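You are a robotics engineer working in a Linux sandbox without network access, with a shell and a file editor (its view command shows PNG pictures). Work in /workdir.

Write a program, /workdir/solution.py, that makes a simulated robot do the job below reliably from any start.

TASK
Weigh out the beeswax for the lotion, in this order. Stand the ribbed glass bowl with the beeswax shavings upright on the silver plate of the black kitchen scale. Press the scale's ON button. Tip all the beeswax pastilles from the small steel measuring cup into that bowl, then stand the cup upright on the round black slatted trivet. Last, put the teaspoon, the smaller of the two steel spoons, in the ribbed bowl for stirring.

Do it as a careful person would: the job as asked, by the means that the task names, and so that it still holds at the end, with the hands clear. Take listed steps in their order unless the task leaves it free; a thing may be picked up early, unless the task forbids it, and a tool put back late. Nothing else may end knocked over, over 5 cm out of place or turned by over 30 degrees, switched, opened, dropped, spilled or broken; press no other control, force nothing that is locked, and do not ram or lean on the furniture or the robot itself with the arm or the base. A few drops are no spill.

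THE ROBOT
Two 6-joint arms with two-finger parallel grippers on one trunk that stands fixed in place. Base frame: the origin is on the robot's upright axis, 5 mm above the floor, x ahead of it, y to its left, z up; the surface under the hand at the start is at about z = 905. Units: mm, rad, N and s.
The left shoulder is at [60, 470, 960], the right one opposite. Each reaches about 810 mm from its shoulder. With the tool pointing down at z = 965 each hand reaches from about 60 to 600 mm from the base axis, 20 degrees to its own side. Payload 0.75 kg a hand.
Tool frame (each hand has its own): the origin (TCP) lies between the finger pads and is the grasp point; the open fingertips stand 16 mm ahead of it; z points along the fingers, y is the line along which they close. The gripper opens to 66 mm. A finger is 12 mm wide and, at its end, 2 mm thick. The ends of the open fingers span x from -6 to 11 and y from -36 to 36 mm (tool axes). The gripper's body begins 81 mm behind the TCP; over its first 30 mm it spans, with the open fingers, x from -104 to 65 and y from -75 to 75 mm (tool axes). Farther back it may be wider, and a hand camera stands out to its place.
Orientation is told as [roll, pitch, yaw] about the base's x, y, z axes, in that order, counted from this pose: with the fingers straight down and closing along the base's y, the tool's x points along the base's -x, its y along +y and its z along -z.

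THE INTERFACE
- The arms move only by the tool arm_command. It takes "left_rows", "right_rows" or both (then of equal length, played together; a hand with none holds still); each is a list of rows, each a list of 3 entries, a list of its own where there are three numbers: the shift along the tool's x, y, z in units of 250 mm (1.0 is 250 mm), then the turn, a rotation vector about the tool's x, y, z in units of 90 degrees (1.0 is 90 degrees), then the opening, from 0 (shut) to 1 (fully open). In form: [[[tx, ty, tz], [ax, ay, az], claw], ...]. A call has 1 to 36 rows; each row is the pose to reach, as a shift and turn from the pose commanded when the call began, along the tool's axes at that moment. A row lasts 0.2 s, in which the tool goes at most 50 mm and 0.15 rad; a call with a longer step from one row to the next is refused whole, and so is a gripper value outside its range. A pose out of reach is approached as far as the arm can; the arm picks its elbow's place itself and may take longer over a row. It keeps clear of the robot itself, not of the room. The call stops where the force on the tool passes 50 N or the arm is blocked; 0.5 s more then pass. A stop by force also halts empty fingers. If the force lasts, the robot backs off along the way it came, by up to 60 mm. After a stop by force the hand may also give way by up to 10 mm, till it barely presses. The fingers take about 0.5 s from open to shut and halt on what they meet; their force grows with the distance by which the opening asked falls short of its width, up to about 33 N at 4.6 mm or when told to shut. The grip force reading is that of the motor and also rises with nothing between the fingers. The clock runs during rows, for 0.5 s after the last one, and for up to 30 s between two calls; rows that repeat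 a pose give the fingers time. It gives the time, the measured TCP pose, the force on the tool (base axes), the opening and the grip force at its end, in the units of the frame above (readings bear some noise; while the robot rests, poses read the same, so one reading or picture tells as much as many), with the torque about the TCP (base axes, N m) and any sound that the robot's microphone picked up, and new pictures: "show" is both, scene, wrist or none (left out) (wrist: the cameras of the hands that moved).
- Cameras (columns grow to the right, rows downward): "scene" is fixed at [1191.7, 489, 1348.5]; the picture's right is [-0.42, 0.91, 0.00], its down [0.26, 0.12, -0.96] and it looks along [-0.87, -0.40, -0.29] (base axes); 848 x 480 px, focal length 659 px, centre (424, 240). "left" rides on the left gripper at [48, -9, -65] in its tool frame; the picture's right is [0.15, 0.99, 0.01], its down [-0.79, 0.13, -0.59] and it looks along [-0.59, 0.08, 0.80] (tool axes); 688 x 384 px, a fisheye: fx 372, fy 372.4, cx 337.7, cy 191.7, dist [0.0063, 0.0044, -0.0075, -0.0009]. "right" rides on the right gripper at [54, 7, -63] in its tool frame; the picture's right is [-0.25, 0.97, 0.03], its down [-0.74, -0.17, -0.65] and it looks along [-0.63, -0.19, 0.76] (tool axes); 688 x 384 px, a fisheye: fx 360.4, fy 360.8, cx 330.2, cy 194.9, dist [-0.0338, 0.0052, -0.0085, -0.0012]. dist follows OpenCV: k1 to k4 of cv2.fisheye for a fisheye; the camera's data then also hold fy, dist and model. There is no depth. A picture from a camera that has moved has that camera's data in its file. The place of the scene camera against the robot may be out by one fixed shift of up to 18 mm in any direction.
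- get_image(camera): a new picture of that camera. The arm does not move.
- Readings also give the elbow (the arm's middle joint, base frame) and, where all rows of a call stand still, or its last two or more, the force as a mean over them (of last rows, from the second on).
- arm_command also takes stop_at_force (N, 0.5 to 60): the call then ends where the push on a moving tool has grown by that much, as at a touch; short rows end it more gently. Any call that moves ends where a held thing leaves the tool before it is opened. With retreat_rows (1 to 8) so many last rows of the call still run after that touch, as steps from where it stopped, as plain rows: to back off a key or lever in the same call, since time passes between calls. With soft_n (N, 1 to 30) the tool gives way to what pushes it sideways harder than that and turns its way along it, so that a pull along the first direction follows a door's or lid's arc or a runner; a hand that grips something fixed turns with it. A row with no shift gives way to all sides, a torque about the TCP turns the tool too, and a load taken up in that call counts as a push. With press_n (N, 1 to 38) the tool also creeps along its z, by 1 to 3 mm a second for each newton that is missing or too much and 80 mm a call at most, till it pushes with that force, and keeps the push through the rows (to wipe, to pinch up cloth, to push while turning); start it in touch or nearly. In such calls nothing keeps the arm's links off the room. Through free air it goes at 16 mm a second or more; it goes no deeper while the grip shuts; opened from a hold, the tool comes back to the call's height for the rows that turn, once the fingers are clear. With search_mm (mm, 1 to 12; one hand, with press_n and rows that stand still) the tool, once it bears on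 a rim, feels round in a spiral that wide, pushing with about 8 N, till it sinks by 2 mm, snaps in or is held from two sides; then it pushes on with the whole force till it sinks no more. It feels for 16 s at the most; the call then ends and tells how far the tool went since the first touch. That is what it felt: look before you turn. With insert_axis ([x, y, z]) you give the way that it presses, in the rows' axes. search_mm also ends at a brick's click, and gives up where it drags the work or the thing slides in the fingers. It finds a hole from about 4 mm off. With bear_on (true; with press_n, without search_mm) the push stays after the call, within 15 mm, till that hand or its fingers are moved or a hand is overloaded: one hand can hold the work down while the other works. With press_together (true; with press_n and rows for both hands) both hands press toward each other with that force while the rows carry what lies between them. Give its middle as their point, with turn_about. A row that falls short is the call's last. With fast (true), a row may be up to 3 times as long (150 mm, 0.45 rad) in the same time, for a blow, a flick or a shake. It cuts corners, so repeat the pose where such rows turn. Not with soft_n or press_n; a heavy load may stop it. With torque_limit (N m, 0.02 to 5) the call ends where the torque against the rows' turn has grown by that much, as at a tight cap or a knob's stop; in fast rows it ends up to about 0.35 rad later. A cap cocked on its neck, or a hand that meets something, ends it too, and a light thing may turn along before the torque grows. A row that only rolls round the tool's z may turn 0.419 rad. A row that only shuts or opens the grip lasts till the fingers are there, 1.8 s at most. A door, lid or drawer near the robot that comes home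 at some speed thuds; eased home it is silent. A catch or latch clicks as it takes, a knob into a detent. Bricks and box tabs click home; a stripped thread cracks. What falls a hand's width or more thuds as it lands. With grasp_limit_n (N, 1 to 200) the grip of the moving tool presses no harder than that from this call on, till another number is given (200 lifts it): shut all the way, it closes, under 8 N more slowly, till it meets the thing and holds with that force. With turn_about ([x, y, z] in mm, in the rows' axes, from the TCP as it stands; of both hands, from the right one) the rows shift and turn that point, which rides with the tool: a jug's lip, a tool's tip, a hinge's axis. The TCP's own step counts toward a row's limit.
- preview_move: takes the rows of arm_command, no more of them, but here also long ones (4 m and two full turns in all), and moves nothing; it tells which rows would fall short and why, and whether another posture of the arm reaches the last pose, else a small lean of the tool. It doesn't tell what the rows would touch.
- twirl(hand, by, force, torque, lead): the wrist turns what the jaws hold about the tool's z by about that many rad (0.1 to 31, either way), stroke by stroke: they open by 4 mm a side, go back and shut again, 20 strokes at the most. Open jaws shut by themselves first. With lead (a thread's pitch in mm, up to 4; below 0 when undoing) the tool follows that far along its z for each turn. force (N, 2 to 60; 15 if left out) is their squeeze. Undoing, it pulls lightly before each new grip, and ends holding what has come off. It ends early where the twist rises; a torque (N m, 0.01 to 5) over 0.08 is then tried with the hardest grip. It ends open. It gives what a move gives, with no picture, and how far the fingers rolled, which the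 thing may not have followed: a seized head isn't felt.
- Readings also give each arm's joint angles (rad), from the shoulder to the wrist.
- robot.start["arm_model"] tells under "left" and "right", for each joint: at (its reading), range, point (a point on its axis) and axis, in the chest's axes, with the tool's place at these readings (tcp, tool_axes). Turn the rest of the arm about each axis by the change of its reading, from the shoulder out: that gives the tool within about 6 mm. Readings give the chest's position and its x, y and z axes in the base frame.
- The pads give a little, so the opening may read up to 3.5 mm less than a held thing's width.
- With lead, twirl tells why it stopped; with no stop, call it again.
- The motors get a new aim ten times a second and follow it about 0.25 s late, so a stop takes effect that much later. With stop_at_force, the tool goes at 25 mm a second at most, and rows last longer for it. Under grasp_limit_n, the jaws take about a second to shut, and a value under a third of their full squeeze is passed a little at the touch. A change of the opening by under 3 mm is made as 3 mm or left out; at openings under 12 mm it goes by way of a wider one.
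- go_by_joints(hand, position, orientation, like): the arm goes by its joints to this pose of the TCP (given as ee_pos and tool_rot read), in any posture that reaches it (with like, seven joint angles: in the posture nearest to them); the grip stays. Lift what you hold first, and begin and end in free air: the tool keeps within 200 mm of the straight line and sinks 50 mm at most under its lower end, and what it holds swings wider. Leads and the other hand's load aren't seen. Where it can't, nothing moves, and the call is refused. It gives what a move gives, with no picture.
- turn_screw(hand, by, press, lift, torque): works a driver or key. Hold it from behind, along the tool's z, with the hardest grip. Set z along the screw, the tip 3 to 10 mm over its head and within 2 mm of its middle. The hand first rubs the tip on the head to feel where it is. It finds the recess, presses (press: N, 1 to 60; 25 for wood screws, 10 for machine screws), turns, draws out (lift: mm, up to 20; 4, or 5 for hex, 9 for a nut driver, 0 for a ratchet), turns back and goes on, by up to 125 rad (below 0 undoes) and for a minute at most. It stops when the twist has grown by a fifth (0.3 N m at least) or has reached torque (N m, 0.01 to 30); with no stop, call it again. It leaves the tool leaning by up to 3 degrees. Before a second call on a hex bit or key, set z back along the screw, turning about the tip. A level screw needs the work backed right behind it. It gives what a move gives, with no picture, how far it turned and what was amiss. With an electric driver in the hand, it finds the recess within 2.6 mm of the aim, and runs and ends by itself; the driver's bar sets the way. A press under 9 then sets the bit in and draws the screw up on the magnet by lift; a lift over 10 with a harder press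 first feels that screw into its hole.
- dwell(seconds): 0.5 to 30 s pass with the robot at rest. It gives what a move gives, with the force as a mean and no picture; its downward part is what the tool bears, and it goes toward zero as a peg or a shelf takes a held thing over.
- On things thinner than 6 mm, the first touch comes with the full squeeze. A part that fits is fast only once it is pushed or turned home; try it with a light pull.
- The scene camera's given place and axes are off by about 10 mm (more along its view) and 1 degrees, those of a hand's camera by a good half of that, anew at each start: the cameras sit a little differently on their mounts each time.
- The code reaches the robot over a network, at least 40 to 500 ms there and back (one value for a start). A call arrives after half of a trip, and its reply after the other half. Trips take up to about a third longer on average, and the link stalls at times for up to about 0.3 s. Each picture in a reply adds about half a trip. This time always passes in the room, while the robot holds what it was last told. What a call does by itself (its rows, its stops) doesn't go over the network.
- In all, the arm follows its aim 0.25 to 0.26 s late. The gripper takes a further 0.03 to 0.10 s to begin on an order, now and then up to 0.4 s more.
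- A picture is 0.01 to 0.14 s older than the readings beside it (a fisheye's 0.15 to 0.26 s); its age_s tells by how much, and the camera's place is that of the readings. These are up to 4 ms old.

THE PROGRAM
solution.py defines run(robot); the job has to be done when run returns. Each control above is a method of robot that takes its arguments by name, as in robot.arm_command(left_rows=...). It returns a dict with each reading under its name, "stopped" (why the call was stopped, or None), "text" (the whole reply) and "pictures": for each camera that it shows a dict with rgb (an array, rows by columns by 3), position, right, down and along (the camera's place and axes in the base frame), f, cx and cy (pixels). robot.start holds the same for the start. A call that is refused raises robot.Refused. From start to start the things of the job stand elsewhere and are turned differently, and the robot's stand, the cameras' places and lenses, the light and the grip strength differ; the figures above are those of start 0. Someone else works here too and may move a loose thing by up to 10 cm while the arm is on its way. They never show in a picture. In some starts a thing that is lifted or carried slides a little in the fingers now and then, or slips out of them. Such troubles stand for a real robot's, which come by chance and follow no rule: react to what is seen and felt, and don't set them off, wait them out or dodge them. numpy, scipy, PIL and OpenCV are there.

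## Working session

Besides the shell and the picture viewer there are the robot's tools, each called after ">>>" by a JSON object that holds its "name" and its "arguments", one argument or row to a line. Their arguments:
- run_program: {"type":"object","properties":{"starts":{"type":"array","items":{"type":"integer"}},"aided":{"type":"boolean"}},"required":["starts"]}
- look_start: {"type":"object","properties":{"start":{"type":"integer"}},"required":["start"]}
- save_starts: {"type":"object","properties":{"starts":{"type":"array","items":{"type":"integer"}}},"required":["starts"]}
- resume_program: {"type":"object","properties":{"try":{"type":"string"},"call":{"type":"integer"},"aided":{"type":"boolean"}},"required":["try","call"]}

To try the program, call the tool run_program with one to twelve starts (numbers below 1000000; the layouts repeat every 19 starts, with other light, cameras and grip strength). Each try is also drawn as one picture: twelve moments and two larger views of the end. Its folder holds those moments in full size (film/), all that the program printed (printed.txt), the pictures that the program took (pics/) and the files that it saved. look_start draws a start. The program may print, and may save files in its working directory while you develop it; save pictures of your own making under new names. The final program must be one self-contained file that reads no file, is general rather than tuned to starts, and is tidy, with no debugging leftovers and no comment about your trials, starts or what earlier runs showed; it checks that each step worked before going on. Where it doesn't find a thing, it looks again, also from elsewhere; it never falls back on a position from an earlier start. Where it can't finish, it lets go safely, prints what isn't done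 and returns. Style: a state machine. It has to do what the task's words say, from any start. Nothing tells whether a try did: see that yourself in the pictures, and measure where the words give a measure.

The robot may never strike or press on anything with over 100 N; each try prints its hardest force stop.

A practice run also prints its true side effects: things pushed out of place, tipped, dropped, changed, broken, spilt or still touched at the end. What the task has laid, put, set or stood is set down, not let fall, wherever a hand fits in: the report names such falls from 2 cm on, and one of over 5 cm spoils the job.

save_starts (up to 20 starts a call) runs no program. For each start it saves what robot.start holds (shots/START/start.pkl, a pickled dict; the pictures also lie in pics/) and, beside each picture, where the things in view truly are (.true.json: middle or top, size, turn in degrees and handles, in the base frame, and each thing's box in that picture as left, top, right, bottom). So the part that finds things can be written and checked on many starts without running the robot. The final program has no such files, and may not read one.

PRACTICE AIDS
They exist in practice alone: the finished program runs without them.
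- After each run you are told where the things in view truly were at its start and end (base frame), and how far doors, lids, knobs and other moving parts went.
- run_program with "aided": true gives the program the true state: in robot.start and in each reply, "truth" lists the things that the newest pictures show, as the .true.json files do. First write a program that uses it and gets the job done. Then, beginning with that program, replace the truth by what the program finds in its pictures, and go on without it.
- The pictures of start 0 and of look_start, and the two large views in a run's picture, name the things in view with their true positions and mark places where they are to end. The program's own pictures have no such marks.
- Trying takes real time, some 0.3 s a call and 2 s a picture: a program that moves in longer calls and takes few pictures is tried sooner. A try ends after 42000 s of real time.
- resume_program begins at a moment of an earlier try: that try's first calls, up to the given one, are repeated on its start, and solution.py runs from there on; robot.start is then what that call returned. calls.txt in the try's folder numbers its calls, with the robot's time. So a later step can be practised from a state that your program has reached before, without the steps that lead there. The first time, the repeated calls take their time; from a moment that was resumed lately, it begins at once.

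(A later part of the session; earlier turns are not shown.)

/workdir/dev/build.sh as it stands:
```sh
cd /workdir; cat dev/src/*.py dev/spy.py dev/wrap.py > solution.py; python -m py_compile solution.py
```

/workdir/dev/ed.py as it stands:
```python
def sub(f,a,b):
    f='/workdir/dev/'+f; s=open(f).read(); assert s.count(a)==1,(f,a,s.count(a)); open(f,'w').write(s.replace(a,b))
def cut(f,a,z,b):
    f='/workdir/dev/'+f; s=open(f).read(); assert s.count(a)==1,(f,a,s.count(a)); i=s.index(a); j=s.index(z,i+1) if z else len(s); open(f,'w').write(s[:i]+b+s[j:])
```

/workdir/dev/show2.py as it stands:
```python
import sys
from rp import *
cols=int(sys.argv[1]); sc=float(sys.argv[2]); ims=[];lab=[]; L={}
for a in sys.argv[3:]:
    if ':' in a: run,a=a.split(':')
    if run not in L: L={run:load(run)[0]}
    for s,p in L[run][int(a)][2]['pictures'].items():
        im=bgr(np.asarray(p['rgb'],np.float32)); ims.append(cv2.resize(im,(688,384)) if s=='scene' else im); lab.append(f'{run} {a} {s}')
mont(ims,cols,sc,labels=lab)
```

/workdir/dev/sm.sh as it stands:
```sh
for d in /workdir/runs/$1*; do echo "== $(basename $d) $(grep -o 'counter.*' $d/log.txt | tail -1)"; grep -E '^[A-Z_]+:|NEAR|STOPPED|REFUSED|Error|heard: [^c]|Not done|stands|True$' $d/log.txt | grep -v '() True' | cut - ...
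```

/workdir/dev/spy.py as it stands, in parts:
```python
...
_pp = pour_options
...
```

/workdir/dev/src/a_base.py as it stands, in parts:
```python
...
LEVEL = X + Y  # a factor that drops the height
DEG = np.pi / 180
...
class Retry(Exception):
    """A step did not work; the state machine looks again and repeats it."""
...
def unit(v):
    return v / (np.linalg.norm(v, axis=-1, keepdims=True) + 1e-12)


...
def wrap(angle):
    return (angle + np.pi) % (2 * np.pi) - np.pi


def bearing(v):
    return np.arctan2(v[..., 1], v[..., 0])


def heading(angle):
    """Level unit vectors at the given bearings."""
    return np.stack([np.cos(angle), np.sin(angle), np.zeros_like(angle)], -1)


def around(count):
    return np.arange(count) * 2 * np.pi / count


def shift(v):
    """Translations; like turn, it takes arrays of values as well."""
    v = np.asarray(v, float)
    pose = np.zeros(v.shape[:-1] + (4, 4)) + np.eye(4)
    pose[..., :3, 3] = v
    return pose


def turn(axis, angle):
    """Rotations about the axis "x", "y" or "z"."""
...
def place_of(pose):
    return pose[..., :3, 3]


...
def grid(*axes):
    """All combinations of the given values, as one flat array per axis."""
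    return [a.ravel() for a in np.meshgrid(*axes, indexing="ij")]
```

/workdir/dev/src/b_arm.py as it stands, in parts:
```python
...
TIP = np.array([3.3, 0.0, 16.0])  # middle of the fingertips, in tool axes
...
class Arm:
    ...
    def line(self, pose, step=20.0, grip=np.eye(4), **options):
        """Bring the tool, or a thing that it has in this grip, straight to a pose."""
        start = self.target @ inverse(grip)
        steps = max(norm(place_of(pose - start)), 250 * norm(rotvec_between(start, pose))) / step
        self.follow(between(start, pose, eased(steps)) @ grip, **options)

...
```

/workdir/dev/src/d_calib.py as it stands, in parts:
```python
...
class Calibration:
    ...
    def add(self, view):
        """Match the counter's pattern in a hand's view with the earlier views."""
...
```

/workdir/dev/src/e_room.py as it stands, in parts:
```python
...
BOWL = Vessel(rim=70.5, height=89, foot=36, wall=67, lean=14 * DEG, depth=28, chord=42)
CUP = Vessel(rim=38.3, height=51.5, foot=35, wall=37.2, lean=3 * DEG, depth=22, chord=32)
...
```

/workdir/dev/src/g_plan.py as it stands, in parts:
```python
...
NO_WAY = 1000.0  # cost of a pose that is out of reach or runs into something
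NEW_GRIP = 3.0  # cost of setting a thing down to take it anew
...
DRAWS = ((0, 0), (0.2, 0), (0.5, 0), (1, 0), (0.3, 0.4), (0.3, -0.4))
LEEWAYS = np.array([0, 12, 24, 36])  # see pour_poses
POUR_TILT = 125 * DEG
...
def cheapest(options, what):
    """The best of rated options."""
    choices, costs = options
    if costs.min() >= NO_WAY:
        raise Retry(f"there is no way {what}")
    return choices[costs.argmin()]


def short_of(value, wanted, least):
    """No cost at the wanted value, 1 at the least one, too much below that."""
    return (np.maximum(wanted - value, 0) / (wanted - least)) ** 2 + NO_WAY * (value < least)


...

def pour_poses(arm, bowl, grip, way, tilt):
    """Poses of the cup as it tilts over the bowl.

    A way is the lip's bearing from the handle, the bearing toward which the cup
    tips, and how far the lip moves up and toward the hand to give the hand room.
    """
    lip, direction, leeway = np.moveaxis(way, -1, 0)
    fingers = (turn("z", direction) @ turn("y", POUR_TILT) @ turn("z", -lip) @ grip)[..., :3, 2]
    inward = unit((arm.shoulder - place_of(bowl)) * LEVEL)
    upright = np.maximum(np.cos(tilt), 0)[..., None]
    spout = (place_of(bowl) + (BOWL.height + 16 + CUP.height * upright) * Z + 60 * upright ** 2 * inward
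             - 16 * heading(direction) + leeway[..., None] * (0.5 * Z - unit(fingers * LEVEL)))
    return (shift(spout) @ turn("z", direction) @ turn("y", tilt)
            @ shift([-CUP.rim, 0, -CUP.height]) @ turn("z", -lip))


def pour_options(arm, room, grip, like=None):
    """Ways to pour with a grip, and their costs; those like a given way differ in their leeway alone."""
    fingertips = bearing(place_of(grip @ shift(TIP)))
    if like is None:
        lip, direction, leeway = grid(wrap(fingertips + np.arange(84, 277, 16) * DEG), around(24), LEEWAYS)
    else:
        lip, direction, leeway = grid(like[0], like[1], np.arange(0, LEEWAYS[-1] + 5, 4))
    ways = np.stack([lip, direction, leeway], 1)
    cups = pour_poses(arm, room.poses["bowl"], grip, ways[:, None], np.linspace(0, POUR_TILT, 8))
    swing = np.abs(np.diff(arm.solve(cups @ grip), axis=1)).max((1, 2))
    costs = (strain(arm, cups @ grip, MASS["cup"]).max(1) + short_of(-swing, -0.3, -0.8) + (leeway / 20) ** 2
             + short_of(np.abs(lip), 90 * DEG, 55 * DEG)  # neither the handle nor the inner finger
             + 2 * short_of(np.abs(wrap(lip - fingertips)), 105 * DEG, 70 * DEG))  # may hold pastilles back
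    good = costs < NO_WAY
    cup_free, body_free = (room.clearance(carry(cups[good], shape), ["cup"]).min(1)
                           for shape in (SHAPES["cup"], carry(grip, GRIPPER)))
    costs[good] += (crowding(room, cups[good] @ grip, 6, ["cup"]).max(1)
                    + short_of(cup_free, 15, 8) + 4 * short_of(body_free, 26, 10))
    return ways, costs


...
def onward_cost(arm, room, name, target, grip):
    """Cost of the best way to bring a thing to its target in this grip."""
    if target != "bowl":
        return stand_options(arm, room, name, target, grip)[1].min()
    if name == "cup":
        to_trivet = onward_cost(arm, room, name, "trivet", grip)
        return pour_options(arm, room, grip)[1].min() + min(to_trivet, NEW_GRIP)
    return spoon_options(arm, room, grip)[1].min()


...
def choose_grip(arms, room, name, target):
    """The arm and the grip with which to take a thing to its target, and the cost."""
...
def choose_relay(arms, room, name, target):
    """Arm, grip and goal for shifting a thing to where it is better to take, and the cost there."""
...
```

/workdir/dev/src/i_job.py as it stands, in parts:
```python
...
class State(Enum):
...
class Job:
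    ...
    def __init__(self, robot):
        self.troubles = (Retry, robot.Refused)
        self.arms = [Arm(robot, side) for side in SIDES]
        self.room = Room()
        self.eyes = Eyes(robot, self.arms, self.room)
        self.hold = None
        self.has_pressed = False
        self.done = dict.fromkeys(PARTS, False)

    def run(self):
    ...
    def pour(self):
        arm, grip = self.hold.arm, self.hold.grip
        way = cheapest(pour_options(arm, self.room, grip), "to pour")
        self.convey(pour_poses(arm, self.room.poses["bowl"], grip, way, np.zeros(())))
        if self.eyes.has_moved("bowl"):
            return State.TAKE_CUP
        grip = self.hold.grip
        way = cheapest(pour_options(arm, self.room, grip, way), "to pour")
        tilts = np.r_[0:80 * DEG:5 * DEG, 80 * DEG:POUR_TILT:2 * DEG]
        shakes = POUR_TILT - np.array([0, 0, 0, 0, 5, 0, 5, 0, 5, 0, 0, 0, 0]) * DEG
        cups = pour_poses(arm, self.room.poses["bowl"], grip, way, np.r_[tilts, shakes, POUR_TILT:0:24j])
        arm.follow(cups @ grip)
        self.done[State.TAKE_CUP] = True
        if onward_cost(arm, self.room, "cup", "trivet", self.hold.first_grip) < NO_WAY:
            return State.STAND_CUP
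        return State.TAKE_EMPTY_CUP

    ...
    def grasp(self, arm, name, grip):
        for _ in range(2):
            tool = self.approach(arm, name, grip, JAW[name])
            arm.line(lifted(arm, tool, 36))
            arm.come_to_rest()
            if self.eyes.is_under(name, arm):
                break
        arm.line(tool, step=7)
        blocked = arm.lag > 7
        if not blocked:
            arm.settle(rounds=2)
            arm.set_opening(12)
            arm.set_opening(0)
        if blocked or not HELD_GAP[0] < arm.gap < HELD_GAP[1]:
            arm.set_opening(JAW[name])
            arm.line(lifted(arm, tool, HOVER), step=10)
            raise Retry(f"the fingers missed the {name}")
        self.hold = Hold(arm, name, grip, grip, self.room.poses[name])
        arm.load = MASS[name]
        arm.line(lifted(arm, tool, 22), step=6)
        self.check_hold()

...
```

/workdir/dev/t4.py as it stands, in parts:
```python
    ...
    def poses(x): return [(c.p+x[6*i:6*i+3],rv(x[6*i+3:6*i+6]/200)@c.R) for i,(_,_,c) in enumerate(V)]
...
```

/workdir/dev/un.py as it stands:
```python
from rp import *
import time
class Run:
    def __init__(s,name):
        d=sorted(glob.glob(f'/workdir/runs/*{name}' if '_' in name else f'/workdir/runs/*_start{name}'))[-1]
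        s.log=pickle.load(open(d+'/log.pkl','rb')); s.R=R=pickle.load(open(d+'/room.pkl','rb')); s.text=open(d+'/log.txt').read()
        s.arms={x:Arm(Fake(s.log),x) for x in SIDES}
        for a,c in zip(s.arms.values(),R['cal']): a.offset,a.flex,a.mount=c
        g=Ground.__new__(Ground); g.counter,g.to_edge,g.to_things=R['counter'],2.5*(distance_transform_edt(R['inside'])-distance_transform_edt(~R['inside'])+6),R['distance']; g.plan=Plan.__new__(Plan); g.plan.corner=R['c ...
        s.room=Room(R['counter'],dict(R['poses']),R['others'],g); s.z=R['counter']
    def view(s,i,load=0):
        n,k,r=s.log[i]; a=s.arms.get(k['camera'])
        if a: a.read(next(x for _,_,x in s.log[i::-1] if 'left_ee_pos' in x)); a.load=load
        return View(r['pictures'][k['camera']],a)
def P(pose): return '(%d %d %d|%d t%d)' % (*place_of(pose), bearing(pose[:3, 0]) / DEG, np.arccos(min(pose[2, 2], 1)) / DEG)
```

```bash
cd /workdir/dev && cp -r src src_bak2 && sed -n 1,129p src/a_base.py | grep -v '^$' | sed -n 1,75p && python3 - <<'E'
from ed import *
cut('src/g_plan.py','def pour_poses','''    cups = pour_poses(arm, room''','''def pour_poses(arm, bowl, grip, way, tilt):
    """Poses of the cup as it tilts over the bowl.

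    A way is the lip's bearing from the handle, the bearing toward which the cup tips,
    how far the lip moves up and toward the hand to give the hand room, and how far
    the cup leans toward the shoulder at first so that the arm need not stretch.
    """
    lip, direction, leeway, lean = np.moveaxis(way, -1, 0)
    fingers = (turn("z", direction) @ turn("y", POUR_TILT) @ turn("z", -lip) @ grip)[..., :3, 2]
    inward = bearing(arm.shoulder - place_of(bowl))
    upright, lean = np.maximum(np.cos(tilt), 0), lean * (1 - (tilt / POUR_TILT) ** 2)
    height = BOWL.height + 16 + (CUP.height + CUP.rim * lean) * upright + 0.5 * leeway
    spout = (place_of(bowl) + height[..., None] * Z + 60 * upright[..., None] ** 2 * heading(inward)
             - 16 * heading(direction) - leeway[..., None] * unit(fingers * LEVEL))
    return (shift(spout) @ turn("z", inward) @ turn("y", lean) @ turn("z", direction - inward) @ turn("y", tilt)
            @ shift([-CUP.rim, 0, -CUP.height]) @ turn("z", -lip))


def pour_options(arm, room, grip, leans=LEANS, like=None):
    """Ways to pour with a grip, and their costs; those like a given way differ in their leeway alone."""
    fingertips = bearing(place_of(grip @ shift(TIP)))
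    if like is None:
        ways = grid(wrap(fingertips + np.arange(84, 277, 16) * DEG), around(24), LEEWAYS, leans)
    else:
        ways = grid(like[0], like[1], np.arange(0, LEEWAYS[-1] + 5, 4), like[3])
    (lip, _, leeway, lean), ways = ways, np.transpose(ways)
''')
sub('src/g_plan.py','''short_of(-swing, -0.3, -0.8) + (leeway / 20) ** 2
''','''short_of(-swing, -0.3, -0.8)
             + (leeway / 20) ** 2 + (lean / (12 * DEG)) ** 2
''')
sub('src/g_plan.py','''LEEWAYS = np.array([0, 12, 24, 36])  # see pour_poses''','''LEEWAYS, LEANS = np.array([0, 12, 24, 36]), np.array([0, 8, 16, 24]) * DEG  # see pour_poses
CREEP = shift(TIP) @ turn("y", 16 * DEG) @ shift(-TIP)  # how a grip on the cup may give under its weight''')
sub('src/g_plan.py','''        return pour_options(arm, room, grip)[1].min() + min(to_trivet, NEW_GRIP)''','''        firm = pour_options(arm, room, grip, LEANS[0])[1].min()
        crept = pour_options(arm, room, grip @ CREEP, LEANS[2])[1].min()
        return firm + 0.5 * np.clip(crept - firm - 2, 0, 8) + min(to_trivet, NEW_GRIP)''')
sub('src/i_job.py','pour_options(arm, self.room, grip, way)','pour_options(arm, self.room, grip, like=way)')
sub('src/i_job.py','''        way = cheapest(pour_options(arm, self.room, grip), "to pour")
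''','''        ways, costs = pour_options(arm, self.room, grip)
        if costs.min() >= NO_WAY:
            return State.TAKE_CUP
        way = ways[costs.argmin()]
''')
cut('spy.py','def pour_options',None,'''def pour_options(arm, room, grip, leans=LEANS, like=None):
    w, c = _pp(arm, room, grip, leans, like)
    if like is not None: print(len(REC.log), '  pourway tip %d lee %d (was %d) lean %d c%.1f' % (wrap(like[0] - bearing(place_of(grip @ shift(TIP)))) / DEG, w[c.argmin()][2], like[2], like[3] / DEG + .5, c.min()))
    return w, c
''')
E
cat > r12.py <<'E'
from un import *
seen=set()
for d in sorted(glob.glob('/workdir/runs/02[1-9]*/room.pkl'))[::-1]:
    name=d.split('/')[-2]; L=int(name[9:])%19
    if L in seen or L%2!=int(sys.argv[1]): continue
    seen.add(L); r=Run(name); room=r.room; arms=list(r.arms.values()); out='L%d'%L; t0=time.time()
    room.poses['bowl']=room.poses['scale'].copy()
    for k in range(2):
        arm,grip,c=choose_grip(arms,room,'cup','bowl'); out+=f' c{c:.1f}'
        if c<6: break
        m,h,spot,c2=choose_relay(arms,room,'cup','bowl'); out+=f' relay {c2:.1f}'
        if c2+1.5>c: break
        room.poses['cup']=spot
    arm,grip,c=choose_grip(arms,room,'cup','bowl'); out+=' %ds'%(time.time()-t0)
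    for cr in (-8,0,10,18,25):
        W,c=pour_options(arm,room,grip@shift(TIP)@turn('y',cr*DEG)@shift(-TIP)); w=W[c.argmin()]
        out+=' | %d/%d/%d c%.1f'%(wrap(w[0]-bearing(place_of(grip@shift(TIP))))/DEG,w[2],w[3]/DEG+.5,c.min())
    print(out)
E
python3 r12.py 0 > /tmp/a0 & python3 r12.py 1; wait; cat /tmp/a0
```

```text
"""Weigh out beeswax with a two-armed robot.
The ribbed bowl goes on the scale, the scale is switched on, the pastilles are
tipped from the cup into the bowl, the cup goes on the trivet and the teaspoon
into the bowl. Lengths are in mm, angles in rad, poses are 4x4 matrices in the
base frame. The state machine is the class Job at the end of this file.
"""
from collections import Counter
from contextlib import suppress
from dataclasses import dataclass, field, replace
from enum import Enum, auto
from functools import cached_property
from itertools import combinations, product
import cv2
import numpy as np
from scipy.ndimage import distance_transform_edt, gaussian_filter1d, map_coordinates
from scipy.optimize import least_squares
from scipy.spatial import ConvexHull
from scipy.spatial.transform import Rotation
X, Y, Z = np.eye(3)
LEVEL = X + Y  # a factor that drops the height
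DEG = np.pi / 180
SIDES = ("left", "right")
class Retry(Exception):
    """A step did not work; the state machine looks again and repeats it."""
# ------------------------------------------------------------------ geometry
def unit(v):
    return v / (np.linalg.norm(v, axis=-1, keepdims=True) + 1e-12)
def norm(v):
    return np.linalg.norm(v, axis=-1)
def wrap(angle):
    return (angle + np.pi) % (2 * np.pi) - np.pi
def bearing(v):
    return np.arctan2(v[..., 1], v[..., 0])
def heading(angle):
    """Level unit vectors at the given bearings."""
    return np.stack([np.cos(angle), np.sin(angle), np.zeros_like(angle)], -1)
def around(count):
    return np.arange(count) * 2 * np.pi / count
def shift(v):
    """Translations; like turn, it takes arrays of values as well."""
    v = np.asarray(v, float)
    pose = np.zeros(v.shape[:-1] + (4, 4)) + np.eye(4)
    pose[..., :3, 3] = v
    return pose
def turn(axis, angle):
    """Rotations about the axis "x", "y" or "z"."""
    i, j = {"x": (1, 2), "y": (2, 0), "z": (0, 1)}[axis]
    pose = np.zeros(np.shape(angle) + (4, 4)) + np.eye(4)
    pose[..., i, i] = pose[..., j, j] = np.cos(angle)
    pose[..., j, i] = np.sin(angle)
    pose[..., i, j] = -pose[..., j, i]
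    return pose
def twist(move, rotvec):
    pose = shift(move)
    pose[..., :3, :3] = Rotation.from_rotvec(rotvec).as_matrix()
    return pose
def inverse(pose):
    return np.linalg.inv(pose)
def place_of(pose):
    return pose[..., :3, 3]
def carry(pose, points):
    """Points (n, 3) given in the axes of a pose, in the outer frame."""
    return points @ np.swapaxes(pose[..., :3, :3], -1, -2) + pose[..., None, :3, 3]
def rotvec_between(a, b):
    return Rotation.from_matrix(a[:3, :3].T @ b[:3, :3]).as_rotvec()
def between(a, b, fractions):
    """Poses on the straight way from a to b."""
    t = np.asarray(fractions)[:, None]
    return a @ twist(t * place_of(inverse(a) @ b), t * rotvec_between(a, b))
def eased(steps):
    """Fractions up to 1 that start and end slowly, no step over 1/steps."""
    count = int(np.ceil(steps)) + 2
    speed = np.minimum(np.minimum(np.arange(count), np.arange(count)[::-1]) + 1, 3)
    return np.cumsum(speed) / speed.sum()
def tool_pose(point, azimuth, tilt, roll=0.0):
L17 c3.7 9s | -99/12/0 c1.6 | -99/24/0 c2.1 | -116/36/0 c4.2 | -163/36/0 c5.3 | -180/36/0 c4.9
L11 c3.3 1s | 116/12/0 c0.4 | 116/12/0 c1.1 | 116/24/0 c2.1 | 132/36/0 c3.8 | 116/36/0 c4.7
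L9 c1000.0 relay 10.2 c6.7 relay 7.4 25s | 148/24/0 c2.0 | 148/24/8 c2.6 | 164/36/0 c4.7 | 163/36/16 c7.4 | 163/36/24 c10.5
L13 c4.3 10s | -131/24/0 c2.2 | -131/24/0 c3.3 | -148/36/0 c4.6 | -180/36/0 c5.3 | 148/36/0 c5.2
L15 c5.5 1s | -147/24/0 c2.2 | -147/24/8 c3.0 | -164/36/8 c4.8 | -164/36/16 c6.9 | 180/36/16 c9.5
L7 c4.9 2s | 148/24/0 c2.2 | 148/24/0 c2.6 | 148/36/0 c4.1 | 148/36/0 c4.4 | 148/36/8 c5.5
L5 c1000.0 relay 5.9 c3.5 17s | -116/12/0 c0.6 | -116/12/0 c1.6 | -116/24/8 c2.4 | -148/36/0 c4.0 | -116/36/0 c5.0
L3 c6.6 relay 4.7 c2.5 44s | -99/12/0 c0.5 | -99/12/0 c0.8 | -99/24/0 c1.8 | -99/24/0 c2.9 | -99/36/0 c4.2
L1 c1000.0 relay 7.0 c4.6 10s | -148/24/0 c1.9 | -148/24/0 c2.7 | -163/36/0 c4.6 | -163/36/8 c6.5 | -99/36/24 c9.0
L10 c2.4 8s | 116/12/0 c0.5 | 99/12/0 c0.7 | 116/24/0 c1.8 | 99/24/0 c2.9 | 99/36/0 c4.2
L0 c1000.0 relay 6.6 c4.1 11s | 132/12/8 c1.6 | 148/24/0 c2.3 | 148/36/8 c4.4 | 163/36/8 c6.1 | 116/36/16 c7.7
L18 c13.8 relay 9.0 c6.2 relay 6.6 24s | -148/24/0 c2.2 | -148/24/8 c3.0 | -164/36/8 c4.9 | -164/36/16 c8.6 | 116/0/16 c1003.4
L16 c4.9 2s | 148/24/0 c2.1 | 148/24/0 c2.5 | 148/36/0 c3.9 | 148/36/0 c4.3 | 148/36/0 c4.9
L14 c1000.0 relay 7.9 c4.6 9s | -148/24/0 c1.8 | -148/24/0 c2.8 | -163/36/8 c4.9 | -163/36/16 c6.7 | -180/36/16 c8.6
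L4 c5.6 0s | -116/12/0 c0.5 | -99/12/0 c0.5 | -116/24/0 c1.6 | -99/24/0 c2.0 | -99/24/0 c3.7
L12 c2.7 1s | -116/12/0 c0.4 | -116/12/0 c1.1 | -116/24/0 c1.9 | -99/24/0 c3.0 | -99/36/0 c4.3
L8 c9.6 relay 8.5 21s | 131/12/0 c0.8 | 116/12/8 c1.6 | 131/24/0 c2.2 | 148/36/0 c3.8 | 148/36/8 c4.8
L6 c1000.0 relay 6.4 c2.6 42s | 116/12/0 c0.5 | 116/12/0 c1.1 | 99/24/0 c2.0 | 99/24/0 c3.0 | 116/36/0 c5.0
L2 c1000.0 relay 5.4 c2.7 23s | 83/12/0 c1.3 | 99/12/0 c1.2 | 99/24/0 c2.2 | 99/24/0 c2.9 | 116/36/0 c4.7
```

```bash
cd /workdir/dev && python3 - <<'E'
from ed import *
sub('src/i_job.py','''        arm.line(tool, step=7)
''','''        arm.line(shift(-1.5 * min(self.misses[name], 3) * Z) @ tool, step=7)
''')
sub('src/i_job.py','''            raise Retry(f"the fingers missed''','''            self.misses[name] += 1
            raise Retry(f"the fingers missed''')
sub('src/i_job.py','''        self.has_pressed = False
''','''        self.has_pressed = False
        self.misses = Counter()  # for each thing; after a miss, the fingers reach a little lower
''')
E
sh build.sh; for s in 024_start52 023_start47 025_start123 021_start28; do echo -n "$s:$(grep 'spoon score' ../runs/$s/log.txt | tail -1 | cut -d' ' -f1) "; done > /tmp/args; python3 show2.py 2 1 $(cat /tmp/args)
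```

```text
(no output)
```

View /workdir/view/m.png

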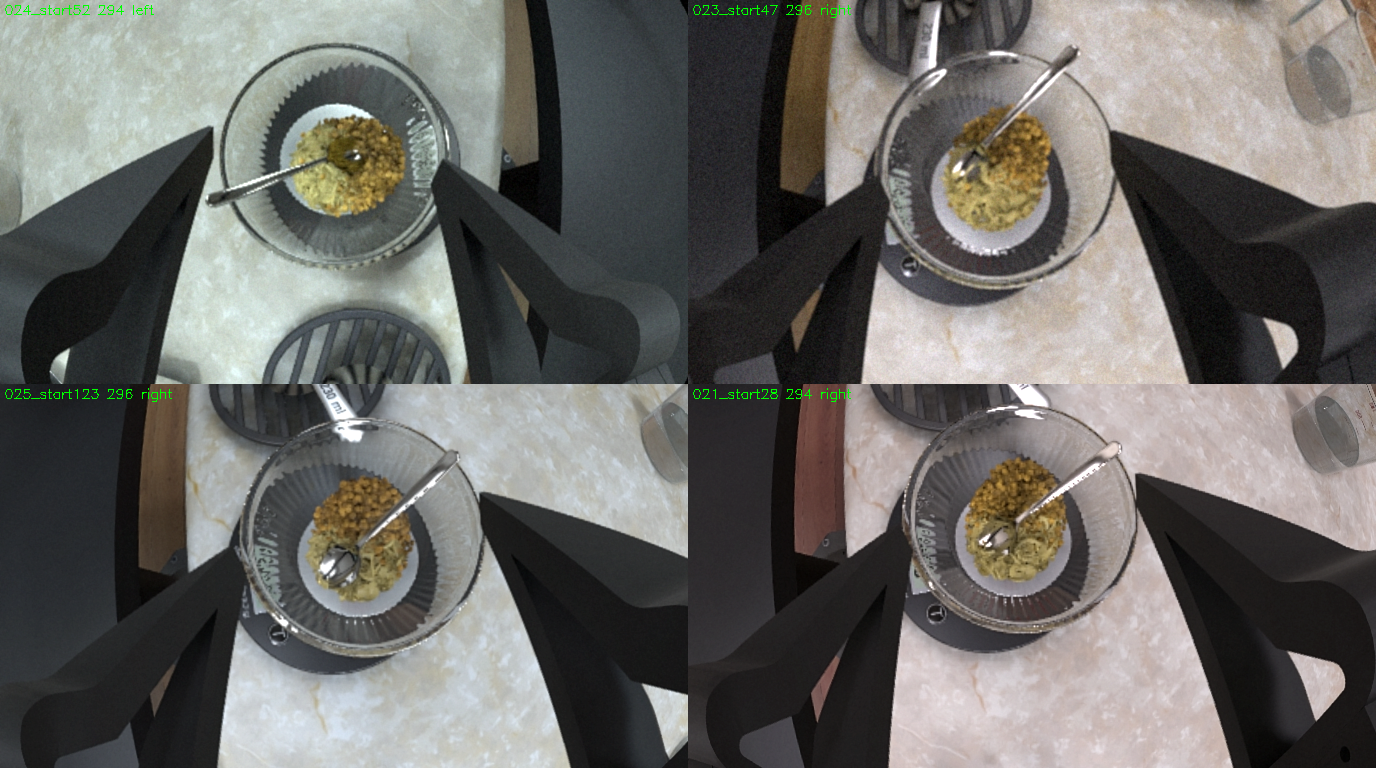

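>>> {"name": "run_program", "arguments": {
  "starts": [56,75,66,71,58,95,65]
}}

```text
start 56: the program ran to its end; ended at 632 s after 304 calls; force stops 0; side effects: none; picture: runs/026_start56/film.png
truly, at the start (base frame, mm): ribbed glass bowl middle [531.0, -173.0, 950.0], turned -91.0 degrees; scale plate top [466.0, -14.0, 925.0], turned -93.0 degrees; scale power button middle [394.0, 37.0, 925.0], slid to -0.0 (shut 0.0, open 2.0); measuring cup middle [651.0, 131.0, 931.0], turned 78.0 degrees; trivet top [419.0, 241.0, 923.0], turned 5.0 degrees; teaspoon middle [335.0, -239.0, 912.0], turned 84.0 degrees; tea tree bottle cap middle [486.0, -390.0, 966.0], turned -114.0 degrees; pot holder middle [438.0, 451.0, 911.0], turned -97.0 degrees; lavender bottle cap middle [464.0, -335.0, 966.0], turned -73.0 degrees; tea tree oil bottle middle [486.0, -390.0, 937.0], turned -114.0 degrees; spoon middle [393.0, -644.0, 914.0], turned 54.0 degrees; lavender oil bottle middle [464.0, -335.0, 937.0], turned -73.0 degrees; coconut oil bowl middle [422.0, -254.0, 940.0], turned -91.0 degrees; coconut oil lump middle [434.0, -279.0, 917.0]; coconut oil lump middle [445.0, -264.0, 918.0]; coconut oil lump middle [412.0, -241.0, 918.0]
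truly, at the end (base frame, mm): ribbed glass bowl middle [467.0, -15.0, 970.0], turned -62.0 degrees; scale plate top [466.0, -14.0, 925.0], turned -93.0 degrees; scale power button middle [394.0, 37.0, 925.0], slid to -0.0 (shut 0.0, open 2.0); measuring cup middle [449.0, 207.0, 949.0], turned -44.0 degrees; trivet top [419.0, 241.0, 923.0], turned 5.0 degrees; teaspoon middle [490.0, -13.0, 985.0], turned -151.0 degrees; tea tree bottle cap middle [486.0, -390.0, 966.0], turned -114.0 degrees; lavender bottle cap middle [464.0, -335.0, 966.0], turned -73.0 degrees; pot holder middle [438.0, 451.0, 911.0], turned -97.0 degrees; tea tree oil bottle middle [486.0, -390.0, 937.0], turned -114.0 degrees; lavender oil bottle middle [464.0, -335.0, 937.0], turned -73.0 degrees; spoon middle [393.0, -644.0, 914.0], turned 54.0 degrees; coconut oil bowl middle [424.0, -253.0, 940.0], turned -92.0 degrees; coconut oil lump middle [435.0, -279.0, 917.0]; coconut oil lump middle [446.0, -264.0, 918.0]; coconut oil lump middle [414.0, -240.0, 918.0]
truly, parts that move: scale power button slides from 0 (shut) to 2 (open) mm: -0 at the start, -0 to 1.5 on the way, -0 at the end; hot plate dial turns from 0 (shut) to 165 (open) degrees: 0 at the start, 0 to 0 on the way, 0 at the end; scale tare button slides from 0 (shut) to 2 (open) mm: -0 at the start, -0 to -0 on the way, -0 at the end; timer dial turns from 0 (shut) to 355 (open) degrees: 0 at the start, 0 to 0 on the way, 0 at the end
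The job is done.
cpu 123

start 75: the program ran to its end; ended at 630 s after 302 calls; force stops 0; side effects: none; picture: runs/026_start75/film.png
truly, at the start (base frame, mm): ribbed glass bowl middle [531.0, -173.0, 950.0], turned -91.0 degrees; scale plate top [466.0, -14.0, 925.0], turned -93.0 degrees; scale power button middle [394.0, 37.0, 925.0], slid to -0.0 (shut 0.0, open 2.0); measuring cup middle [651.0, 131.0, 931.0], turned 78.0 degrees; trivet top [419.0, 241.0, 923.0], turned 5.0 degrees; teaspoon middle [335.0, -239.0, 912.0], turned 84.0 degrees; tea tree bottle cap middle [486.0, -390.0, 966.0], turned -114.0 degrees; pot holder middle [438.0, 451.0, 911.0], turned -97.0 degrees; lavender bottle cap middle [464.0, -335.0, 966.0], turned -73.0 degrees; tea tree oil bottle middle [486.0, -390.0, 937.0], turned -114.0 degrees; spoon middle [393.0, -644.0, 914.0], turned 54.0 degrees; coconut oil bowl middle [422.0, -254.0, 940.0], turned -91.0 degrees; coconut oil lump middle [445.0, -264.0, 918.0]; coconut oil lump middle [412.0, -241.0, 918.0]; trivet middle [419.0, 241.0, 914.0], turned 5.0 degrees; timer dial middle [507.0, -695.0, 953.0], turned to 0.0 degrees (shut 0.0, open 355.0)
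truly, at the end (base frame, mm): ribbed glass bowl middle [466.0, -9.0, 970.0], turned -60.0 degrees; scale plate top [466.0, -14.0, 925.0], turned -93.0 degrees; scale power button middle [394.0, 37.0, 925.0], slid to -0.0 (shut 0.0, open 2.0); measuring cup middle [388.0, 264.0, 949.0], turned 141.0 degrees; trivet top [419.0, 241.0, 923.0], turned 5.0 degrees; teaspoon middle [491.0, -2.0, 981.0], turned -162.0 degrees; tea tree bottle cap middle [486.0, -390.0, 966.0], turned -114.0 degrees; lavender bottle cap middle [464.0, -335.0, 966.0], turned -73.0 degrees; pot holder middle [438.0, 451.0, 911.0], turned -97.0 degrees; tea tree oil bottle middle [486.0, -390.0, 937.0], turned -114.0 degrees; lavender oil bottle middle [464.0, -335.0, 937.0], turned -73.0 degrees; spoon middle [393.0, -644.0, 914.0], turned 54.0 degrees; coconut oil bowl middle [424.0, -253.0, 940.0], turned -92.0 degrees; coconut oil lump middle [434.0, -279.0, 917.0]; coconut oil lump middle [446.0, -264.0, 918.0]; coconut oil lump middle [414.0, -240.0, 918.0]
truly, parts that move: scale power button slides from 0 (shut) to 2 (open) mm: -0 at the start, -0 to 1.3 on the way, -0 at the end; timer dial turns from 0 (shut) to 355 (open) degrees: 0 at the start, 0 to 0 on the way, 0 at the end; hot plate dial turns from 0 (shut) to 165 (open) degrees: 0 at the start, 0 to 0 on the way, 0 at the end; scale tare button slides from 0 (shut) to 2 (open) mm: -0 at the start, -0 to -0 on the way, -0 at the end; top island chest drawer slides from 0 (shut) to 475 (open) mm: 0 at the start, 0 to 0 on the way, 0 at the end
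The job is done.
cpu 125

start 66: the program ran to its end; ended at 568 s after 303 calls; force stops 0; side effects: none; picture: runs/026_start66/film.png
truly, at the start (base frame, mm): ribbed glass bowl middle [535.0, -215.0, 961.0], turned -89.0 degrees; scale plate top [468.0, -21.0, 936.0], turned -86.0 degrees; scale power button middle [391.0, 20.0, 936.0], slid to -0.0 (shut 0.0, open 2.0); measuring cup middle [651.0, 33.0, 942.0], turned -124.0 degrees; trivet top [433.0, 177.0, 934.0], turned -86.0 degrees; teaspoon middle [391.0, -189.0, 923.0], turned 15.0 degrees; lavender bottle cap middle [435.0, -396.0, 977.0], turned -82.0 degrees; tea tree bottle cap middle [494.0, -455.0, 977.0], turned -61.0 degrees; lavender oil bottle middle [435.0, -396.0, 948.0], turned -82.0 degrees; pot holder middle [423.0, 468.0, 922.0], turned -66.0 degrees; tea tree oil bottle middle [494.0, -455.0, 948.0], turned -61.0 degrees; coconut oil bowl middle [429.0, -299.0, 951.0], turned -89.0 degrees; spoon middle [407.0, -693.0, 925.0], turned 53.0 degrees; shea butter bowl middle [568.0, -362.0, 951.0], turned -79.0 degrees; shea butter lump middle [583.0, -380.0, 928.0]; shea butter lump middle [587.0, -352.0, 931.0]
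truly, at the end (base frame, mm): ribbed glass bowl middle [471.0, -17.0, 981.0], turned -59.0 degrees; scale plate top [468.0, -21.0, 936.0], turned -86.0 degrees; scale power button middle [391.0, 20.0, 936.0], slid to -0.0 (shut 0.0, open 2.0); measuring cup middle [458.0, 139.0, 960.0], turned -58.0 degrees; trivet top [433.0, 177.0, 934.0], turned -86.0 degrees; teaspoon middle [486.0, -9.0, 990.0], turned -149.0 degrees; lavender bottle cap middle [435.0, -396.0, 977.0], turned -82.0 degrees; tea tree bottle cap middle [494.0, -455.0, 977.0], turned -61.0 degrees; lavender oil bottle middle [435.0, -396.0, 948.0], turned -82.0 degrees; pot holder middle [423.0, 468.0, 922.0], turned -66.0 degrees; tea tree oil bottle middle [494.0, -455.0, 948.0], turned -61.0 degrees; coconut oil bowl middle [429.0, -299.0, 951.0], turned -89.0 degrees; spoon middle [407.0, -693.0, 925.0], turned 53.0 degrees; shea butter bowl middle [568.0, -362.0, 951.0], turned -79.0 degrees; shea butter lump middle [583.0, -380.0, 928.0]; shea butter lump middle [571.0, -335.0, 926.0]
truly, parts that move: scale power button slides from 0 (shut) to 2 (open) mm: -0 at the start, -0 to 0.7 on the way, -0 at the end; hot plate dial turns from 0 (shut) to 165 (open) degrees: 0 at the start, 0 to 0 on the way, 0 at the end; scale tare button slides from 0 (shut) to 2 (open) mm: -0 at the start, -0 to -0 on the way, -0 at the end; timer dial turns from 0 (shut) to 355 (open) degrees: 0 at the start, 0 to 0 on the way, 0 at the end; top island chest drawer slides from 0 (shut) to 475 (open) mm: 0 at the start, 0 to 0 on the way, 0 at the end
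The job is done.
cpu 120

start 71: the program ran to its end; ended at 604 s after 294 calls; force stops 0; side effects: none; picture: runs/026_start71/film.png
truly, at the start (base frame, mm): ribbed glass bowl middle [512.0, -173.0, 965.0], turned -94.0 degrees; scale plate top [469.0, 24.0, 939.0], turned -84.0 degrees; scale power button middle [391.0, 63.0, 939.0], slid to -0.0 (shut 0.0, open 2.0); measuring cup middle [639.0, 78.0, 946.0], turned 179.0 degrees; trivet top [434.0, 243.0, 938.0], turned 78.0 degrees; teaspoon middle [367.0, -134.0, 927.0], turned 10.0 degrees; tea tree bottle cap middle [413.0, -392.0, 980.0], turned -145.0 degrees; lavender bottle cap middle [409.0, -340.0, 980.0], turned -102.0 degrees; tea tree oil bottle middle [413.0, -392.0, 951.0], turned -145.0 degrees; lavender oil bottle middle [409.0, -340.0, 951.0], turned -102.0 degrees; spoon middle [351.0, -640.0, 928.0], turned 65.0 degrees; pot holder middle [473.0, 513.0, 926.0], turned -76.0 degrees; coconut oil bowl middle [399.0, -247.0, 954.0], turned -94.0 degrees; timer dial middle [460.0, -693.0, 967.0], turned to 0.0 degrees (shut 0.0, open 355.0); coconut oil lump middle [421.0, -258.0, 932.0]; coconut oil lump middle [390.0, -234.0, 932.0]
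truly, at the end (base frame, mm): ribbed glass bowl middle [472.0, 30.0, 984.0], turned -63.0 degrees; scale plate top [469.0, 24.0, 939.0], turned -84.0 degrees; scale power button middle [391.0, 63.0, 939.0], slid to -0.0 (shut 0.0, open 2.0); measuring cup middle [446.0, 288.0, 964.0], turned 78.0 degrees; trivet top [435.0, 240.0, 938.0], turned 77.0 degrees; teaspoon middle [485.0, 39.0, 999.0], turned -139.0 degrees; tea tree bottle cap middle [413.0, -392.0, 980.0], turned -145.0 degrees; lavender bottle cap middle [409.0, -340.0, 980.0], turned -102.0 degrees; tea tree oil bottle middle [413.0, -392.0, 951.0], turned -145.0 degrees; lavender oil bottle middle [409.0, -340.0, 951.0], turned -102.0 degrees; spoon middle [351.0, -640.0, 928.0], turned 65.0 degrees; pot holder middle [473.0, 513.0, 926.0], turned -76.0 degrees; coconut oil bowl middle [399.0, -247.0, 954.0], turned -94.0 degrees; coconut oil lump middle [409.0, -273.0, 931.0]; coconut oil lump middle [421.0, -258.0, 932.0]; timer dial middle [460.0, -693.0, 967.0], turned to 0.0 degrees (shut 0.0, open 355.0)
truly, parts that move: scale power button slides from 0 (shut) to 2 (open) mm: -0 at the start, -0 to 1.5 on the way, -0 at the end; timer dial turns from 0 (shut) to 355 (open) degrees: 0 at the start, 0 to 0 on the way, 0 at the end; hot plate dial turns from 0 (shut) to 165 (open) degrees: 0 at the start, 0 to 0 on the way, 0 at the end; scale tare button slides from 0 (shut) to 2 (open) mm: -0 at the start, -0 to -0 on the way, -0 at the end; top island chest drawer slides from 0 (shut) to 475 (open) mm: 0 at the start, 0 to 0 on the way, 0 at the end
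The job is done.
cpu 109

start 58: the program ran to its end; ended at 654 s after 306 calls; force stops 0; side effects: none; picture: runs/026_start58/film.png
truly, at the start (base frame, mm): ribbed glass bowl middle [503.0, -168.0, 961.0], turned -87.0 degrees; scale plate top [449.0, 4.0, 936.0], turned -96.0 degrees; scale power button middle [381.0, 58.0, 935.0], slid to -0.0 (shut 0.0, open 2.0); measuring cup middle [615.0, 91.0, 942.0], turned -174.0 degrees; trivet top [359.0, 238.0, 934.0], turned 6.0 degrees; teaspoon middle [340.0, -131.0, 923.0], turned -168.0 degrees; tea tree bottle cap middle [432.0, -398.0, 977.0], turned -112.0 degrees; pot holder middle [378.0, 514.0, 922.0], turned -89.0 degrees; tea tree oil bottle middle [432.0, -398.0, 948.0], turned -112.0 degrees; lavender bottle cap middle [448.0, -334.0, 977.0], turned -68.0 degrees; spoon middle [406.0, -652.0, 925.0], turned 57.0 degrees; coconut oil bowl middle [400.0, -256.0, 950.0], turned -87.0 degrees; coconut oil lump middle [413.0, -281.0, 928.0]; trivet middle [359.0, 238.0, 925.0], turned 6.0 degrees; coconut oil lump middle [423.0, -265.0, 929.0]; coconut oil lump middle [389.0, -244.0, 929.0]
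truly, at the end (base frame, mm): ribbed glass bowl middle [448.0, 6.0, 980.0], turned -57.0 degrees; scale plate top [449.0, 4.0, 936.0], turned -96.0 degrees; scale power button middle [381.0, 58.0, 935.0], slid to -0.0 (shut 0.0, open 2.0); measuring cup middle [358.0, 274.0, 960.0], turned 91.0 degrees; trivet top [360.0, 238.0, 934.0], turned 6.0 degrees; teaspoon middle [458.0, 22.0, 992.0], turned -104.0 degrees; tea tree bottle cap middle [432.0, -398.0, 977.0], turned -112.0 degrees; pot holder middle [378.0, 514.0, 922.0], turned -89.0 degrees; tea tree oil bottle middle [432.0, -398.0, 948.0], turned -112.0 degrees; lavender bottle cap middle [448.0, -334.0, 977.0], turned -68.0 degrees; lavender oil bottle middle [448.0, -334.0, 948.0], turned -68.0 degrees; spoon middle [406.0, -652.0, 925.0], turned 57.0 degrees; coconut oil bowl middle [400.0, -256.0, 950.0], turned -87.0 degrees; coconut oil lump middle [413.0, -281.0, 928.0]; coconut oil lump middle [423.0, -265.0, 929.0]; trivet middle [360.0, 238.0, 925.0], turned 6.0 degrees
truly, parts that move: scale power button slides from 0 (shut) to 2 (open) mm: -0 at the start, -0 to 1.1 on the way, -0 at the end; hot plate dial turns from 0 (shut) to 165 (open) degrees: 0 at the start, 0 to 0 on the way, 0 at the end; scale tare button slides from 0 (shut) to 2 (open) mm: -0 at the start, -0 to -0 on the way, -0 at the end; timer dial turns from 0 (shut) to 355 (open) degrees: 0 at the start, 0 to 0 on the way, 0 at the end; top island chest drawer slides from 0 (shut) to 475 (open) mm: 0 at the start, 0 to 0 on the way, 0 at the end; second island chest drawer slides from 0 (shut) to 475 (open) mm: 0 at the start, 0 to 0 on the way, 0 at the end
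The job is done.
cpu 109

start 95: the program ran to its end; ended at 637 s after 357 calls; force stops 0; side effects: none; picture: runs/026_start95/film.png
truly, at the start (base frame, mm): ribbed glass bowl middle [513.0, -118.0, 950.0], turned -86.0 degrees; scale plate top [456.0, 38.0, 924.0], turned -101.0 degrees; scale power button middle [393.0, 98.0, 924.0], slid to -0.0 (shut 0.0, open 2.0); measuring cup middle [672.0, 136.0, 931.0], turned 80.0 degrees; trivet top [379.0, 246.0, 923.0], turned 101.0 degrees; teaspoon middle [367.0, -95.0, 912.0], turned 10.0 degrees; pot holder middle [382.0, 483.0, 911.0], turned -111.0 degrees; spoon middle [423.0, -598.0, 914.0], turned 110.0 degrees; tea tree bottle cap middle [463.0, -327.0, 965.0], turned -95.0 degrees; lavender bottle cap middle [462.0, -286.0, 965.0], turned -67.0 degrees; tea tree oil bottle middle [463.0, -327.0, 936.0], turned -95.0 degrees; trivet middle [379.0, 246.0, 914.0], turned 101.0 degrees; hot plate dial middle [577.0, 376.0, 972.0], turned to 0.0 degrees (shut 0.0, open 165.0); timer dial middle [540.0, -640.0, 952.0], turned to 0.0 degrees (shut 0.0, open 355.0); coconut oil bowl middle [412.0, -209.0, 939.0], turned -86.0 degrees; coconut oil lump middle [436.0, -217.0, 917.0]
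truly, at the end (base frame, mm): ribbed glass bowl middle [460.0, 38.0, 969.0], turned -57.0 degrees; scale plate top [456.0, 37.0, 924.0], turned -101.0 degrees; scale power button middle [393.0, 98.0, 924.0], slid to -0.0 (shut 0.0, open 2.0); measuring cup middle [348.0, 271.0, 949.0], turned 137.0 degrees; trivet top [381.0, 244.0, 923.0], turned 101.0 degrees; teaspoon middle [444.0, 47.0, 979.0], turned -42.0 degrees; pot holder middle [382.0, 483.0, 911.0], turned -111.0 degrees; tea tree bottle cap middle [463.0, -327.0, 965.0], turned -95.0 degrees; spoon middle [423.0, -598.0, 914.0], turned 110.0 degrees; lavender bottle cap middle [462.0, -286.0, 965.0], turned -67.0 degrees; tea tree oil bottle middle [463.0, -327.0, 936.0], turned -95.0 degrees; lavender oil bottle middle [462.0, -286.0, 936.0], turned -67.0 degrees; hot plate dial middle [577.0, 376.0, 972.0], turned to 0.0 degrees (shut 0.0, open 165.0); trivet middle [381.0, 244.0, 914.0], turned 101.0 degrees; coconut oil bowl middle [419.0, -213.0, 939.0], turned -89.0 degrees; coconut oil lump middle [431.0, -239.0, 916.0]
truly, parts that move: scale power button slides from 0 (shut) to 2 (open) mm: -0 at the start, -0 to 0.7 on the way, -0 at the end; hot plate dial turns from 0 (shut) to 165 (open) degrees: 0 at the start, 0 to 0 on the way, 0 at the end; timer dial turns from 0 (shut) to 355 (open) degrees: 0 at the start, 0 to 0 on the way, 0 at the end; scale tare button slides from 0 (shut) to 2 (open) mm: -0 at the start, -0 to -0 on the way, -0 at the end; top island chest drawer slides from 0 (shut) to 475 (open) mm: 0 at the start, 0 to 0 on the way, 0 at the end
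The job is done.
cpu 119

start 65: the program ran to its end; ended at 714 s after 344 calls; force stops 0; side effects: none; picture: runs/026_start65/film.png
truly, at the start (base frame, mm): ribbed glass bowl middle [558.0, -273.0, 947.0], turned -86.0 degrees; scale plate top [473.0, -93.0, 922.0], turned -89.0 degrees; scale power button middle [398.0, -47.0, 922.0], slid to -0.0 (shut 0.0, open 2.0); measuring cup middle [684.0, -114.0, 928.0], turned 6.0 degrees; trivet top [412.0, 138.0, 920.0], turned -18.0 degrees; teaspoon middle [405.0, -265.0, 909.0], turned 3.0 degrees; tea tree bottle cap middle [464.0, -469.0, 963.0], turned -63.0 degrees; tea tree oil bottle middle [464.0, -469.0, 934.0], turned -63.0 degrees; lavender bottle cap middle [508.0, -441.0, 963.0], turned -67.0 degrees; pot holder middle [427.0, 395.0, 908.0], turned -95.0 degrees; coconut oil bowl middle [458.0, -364.0, 937.0], turned -86.0 degrees; coconut oil lump middle [444.0, -385.0, 913.0]; coconut oil lump middle [446.0, -353.0, 915.0]; coconut oil lump middle [471.0, -389.0, 914.0]; lavender oil bottle middle [508.0, -441.0, 934.0], turned -67.0 degrees; coconut oil lump middle [481.0, -372.0, 915.0]
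truly, at the end (base frame, mm): ribbed glass bowl middle [481.0, -88.0, 967.0], turned -83.0 degrees; scale plate top [473.0, -93.0, 922.0], turned -89.0 degrees; scale power button middle [398.0, -47.0, 922.0], slid to -0.0 (shut 0.0, open 2.0); measuring cup middle [447.0, 119.0, 946.0], turned -11.0 degrees; trivet top [412.0, 138.0, 920.0], turned -18.0 degrees; teaspoon middle [496.0, -76.0, 976.0], turned -137.0 degrees; tea tree bottle cap middle [464.0, -469.0, 963.0], turned -63.0 degrees; lavender bottle cap middle [508.0, -441.0, 963.0], turned -67.0 degrees; tea tree oil bottle middle [464.0, -469.0, 934.0], turned -63.0 degrees; coconut oil bowl middle [458.0, -364.0, 937.0], turned -86.0 degrees; pot holder middle [427.0, 395.0, 908.0], turned -95.0 degrees; coconut oil lump middle [444.0, -385.0, 913.0]; coconut oil lump middle [446.0, -353.0, 915.0]; coconut oil lump middle [471.0, -389.0, 914.0]; lavender oil bottle middle [508.0, -441.0, 934.0], turned -67.0 degrees; coconut oil lump middle [481.0, -372.0, 915.0]
truly, parts that move: scale power button slides from 0 (shut) to 2 (open) mm: -0 at the start, -0 to 1.1 on the way, -0 at the end; hot plate dial turns from 0 (shut) to 165 (open) degrees: 0 at the start, 0 to 0 on the way, 0 at the end; scale tare button slides from 0 (shut) to 2 (open) mm: -0 at the start, -0 to -0 on the way, -0 at the end; top island chest drawer slides from 0 (shut) to 475 (open) mm: 0 at the start, 0 to 0 on the way, 0 at the end
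The job is done.
cpu 157
```

```bash
cd /workdir && sh dev/sm.sh 026
```

```text
== 026_start56 counter 903.8 misfit 0.31 cross 13/60
POUR: there is no way to pour
bowl right/24 c0.0 k100;u 0.59 [-0 -0 0];[3 -0 1];cup left/45 c1.7 k51;u 0.54 [-0 1 -2];cup left/35 c0.2 k75;u 0.55 [-2 2 2];pourway tip -145 lee 32 (was 36) lean 8 c3008.3;pourway tip -148 lee 40 (was 36) lean 16 c7.6;[-1 -5 0];teaspoon right/16 c2.3 k123;u 0.50 [0 2 -0];spoon score 0.52;[4 -0 1];[-1 -5 -0];
== 026_start58 counter 914.8 misfit 0.33 cross 11/54
bowl right/24 c0.0 k100;u 0.61 [-0 -1 0];[2 3 0];cup left/45 c2.0 k43;u 0.44 [1 1 0];cup left/35 c0.2 k27;u 0.39 [-1 1 -1];pourway tip -131 lee 28 (was 24) lean 8 c3.6;[-2 -4 0];teaspoon right/10 c0.2 k173;u 0.45 [-4 -0 -3];spoon score 0.58;[4 4 1];[-2 -4 0];
== 026_start65 counter 900.3 misfit 0.39 cross 10/54
bowl right/17 c0.0 k105;u 0.67 [0 0 0];[5 -2 0];cup right/35 c4.0 k72;u 0.54 [-2 -1 3];cup right/35 c0.2 k29;u 0.61 [-0 -2 1];pourway tip 129 lee 28 (was 24) lean 0 c2.8;cup right/50 c0.5 k32;u 0.57 [-2 0 1];[-7 -11 -0];teaspoon right/0 c0.5 k94;u 0.56 [1 0 -1];spoon score 0.66;[12 4 0];[-8 -10 -0];
== 026_start66 counter 916.8 misfit 0.39 cross 8/45
205   NEAR convey/line/follow held-bowl 8 (14,82)
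bowl right/24 c0.0 k92;u 0.48 [4 5 -1];[3 2 0];cup left/50 c2.7 k32;u 0.46 [-0 3 2];cup left/40 c0.5 k35;u 0.61 [-1 2 1];pourway tip 148 lee 36 (was 24) lean 0 c4.7;[4 -1 -0];teaspoon right/10 c0.4 k89;u 0.44 [1 -1 -1];spoon score 0.60;[8 0 0];[4 -2 0];
== 026_start71 counter 917.7 misfit 0.46 cross 5/54
bowl right/33 c0.1 k78;u 0.54 [1 0 0];[2 -2 -0];cup left/55 c1.9 k39;u 0.53 [-1 3 2];cup left/35 c0.2 k27;u 0.55 [-2 0 4];pourway tip -148 lee 28 (was 36) lean 8 c3.6;[2 7 -0];teaspoon right/10 c0.2 k94;u 0.72 [0 0 -3];spoon score 0.62;[6 7 1];[2 8 -0];
== 026_start75 counter 903.9 misfit 0.34 cross 15/60
POUR: there is no way to pour
bowl right/24 c0.0 k103;u 0.62 [-1 -1 1];[4 7 1];cup left/45 c1.8 k69;u 0.51 [-1 0 1];cup left/35 c0.2 k82;u 0.62 [-2 1 2];pourway tip 167 lee 0 (was 36) lean 8 c1001.8;pourway tip 148 lee 36 (was 36) lean 8 c5.9;[2 -2 0];teaspoon right/16 c3.3 k105;u 0.53 [-1 1 1];spoon score 0.56;[3 6 0];[0 -2 0];
== 026_start95 counter 907.4 misfit 0.39 cross 10/53
TAKE_TEASPOON: the teaspoon is not where it was
bowl right/33 c0.1 k98;u 0.58 [0 -0 0];[6 0 1];cup left/50 c1.4 k51;u 0.56 [-1 2 0];cup left/35 c0.2 k66;u 0.56 [-2 2 2];pourway tip 130 lee 24 (was 24) lean 8 c2.7;[-3 -3 0];teaspoon right/12 c0.8 k106;u 0.02 [-0 0 -1];teaspoon right/41 c4.1 k76;u 0.53 [-1 -0 0];teaspoon left/40 c1.4 k151;u 0.56 [-1 -0 -1];spoon score 0.60;[7 -1 0];[-2 -3 0];
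```

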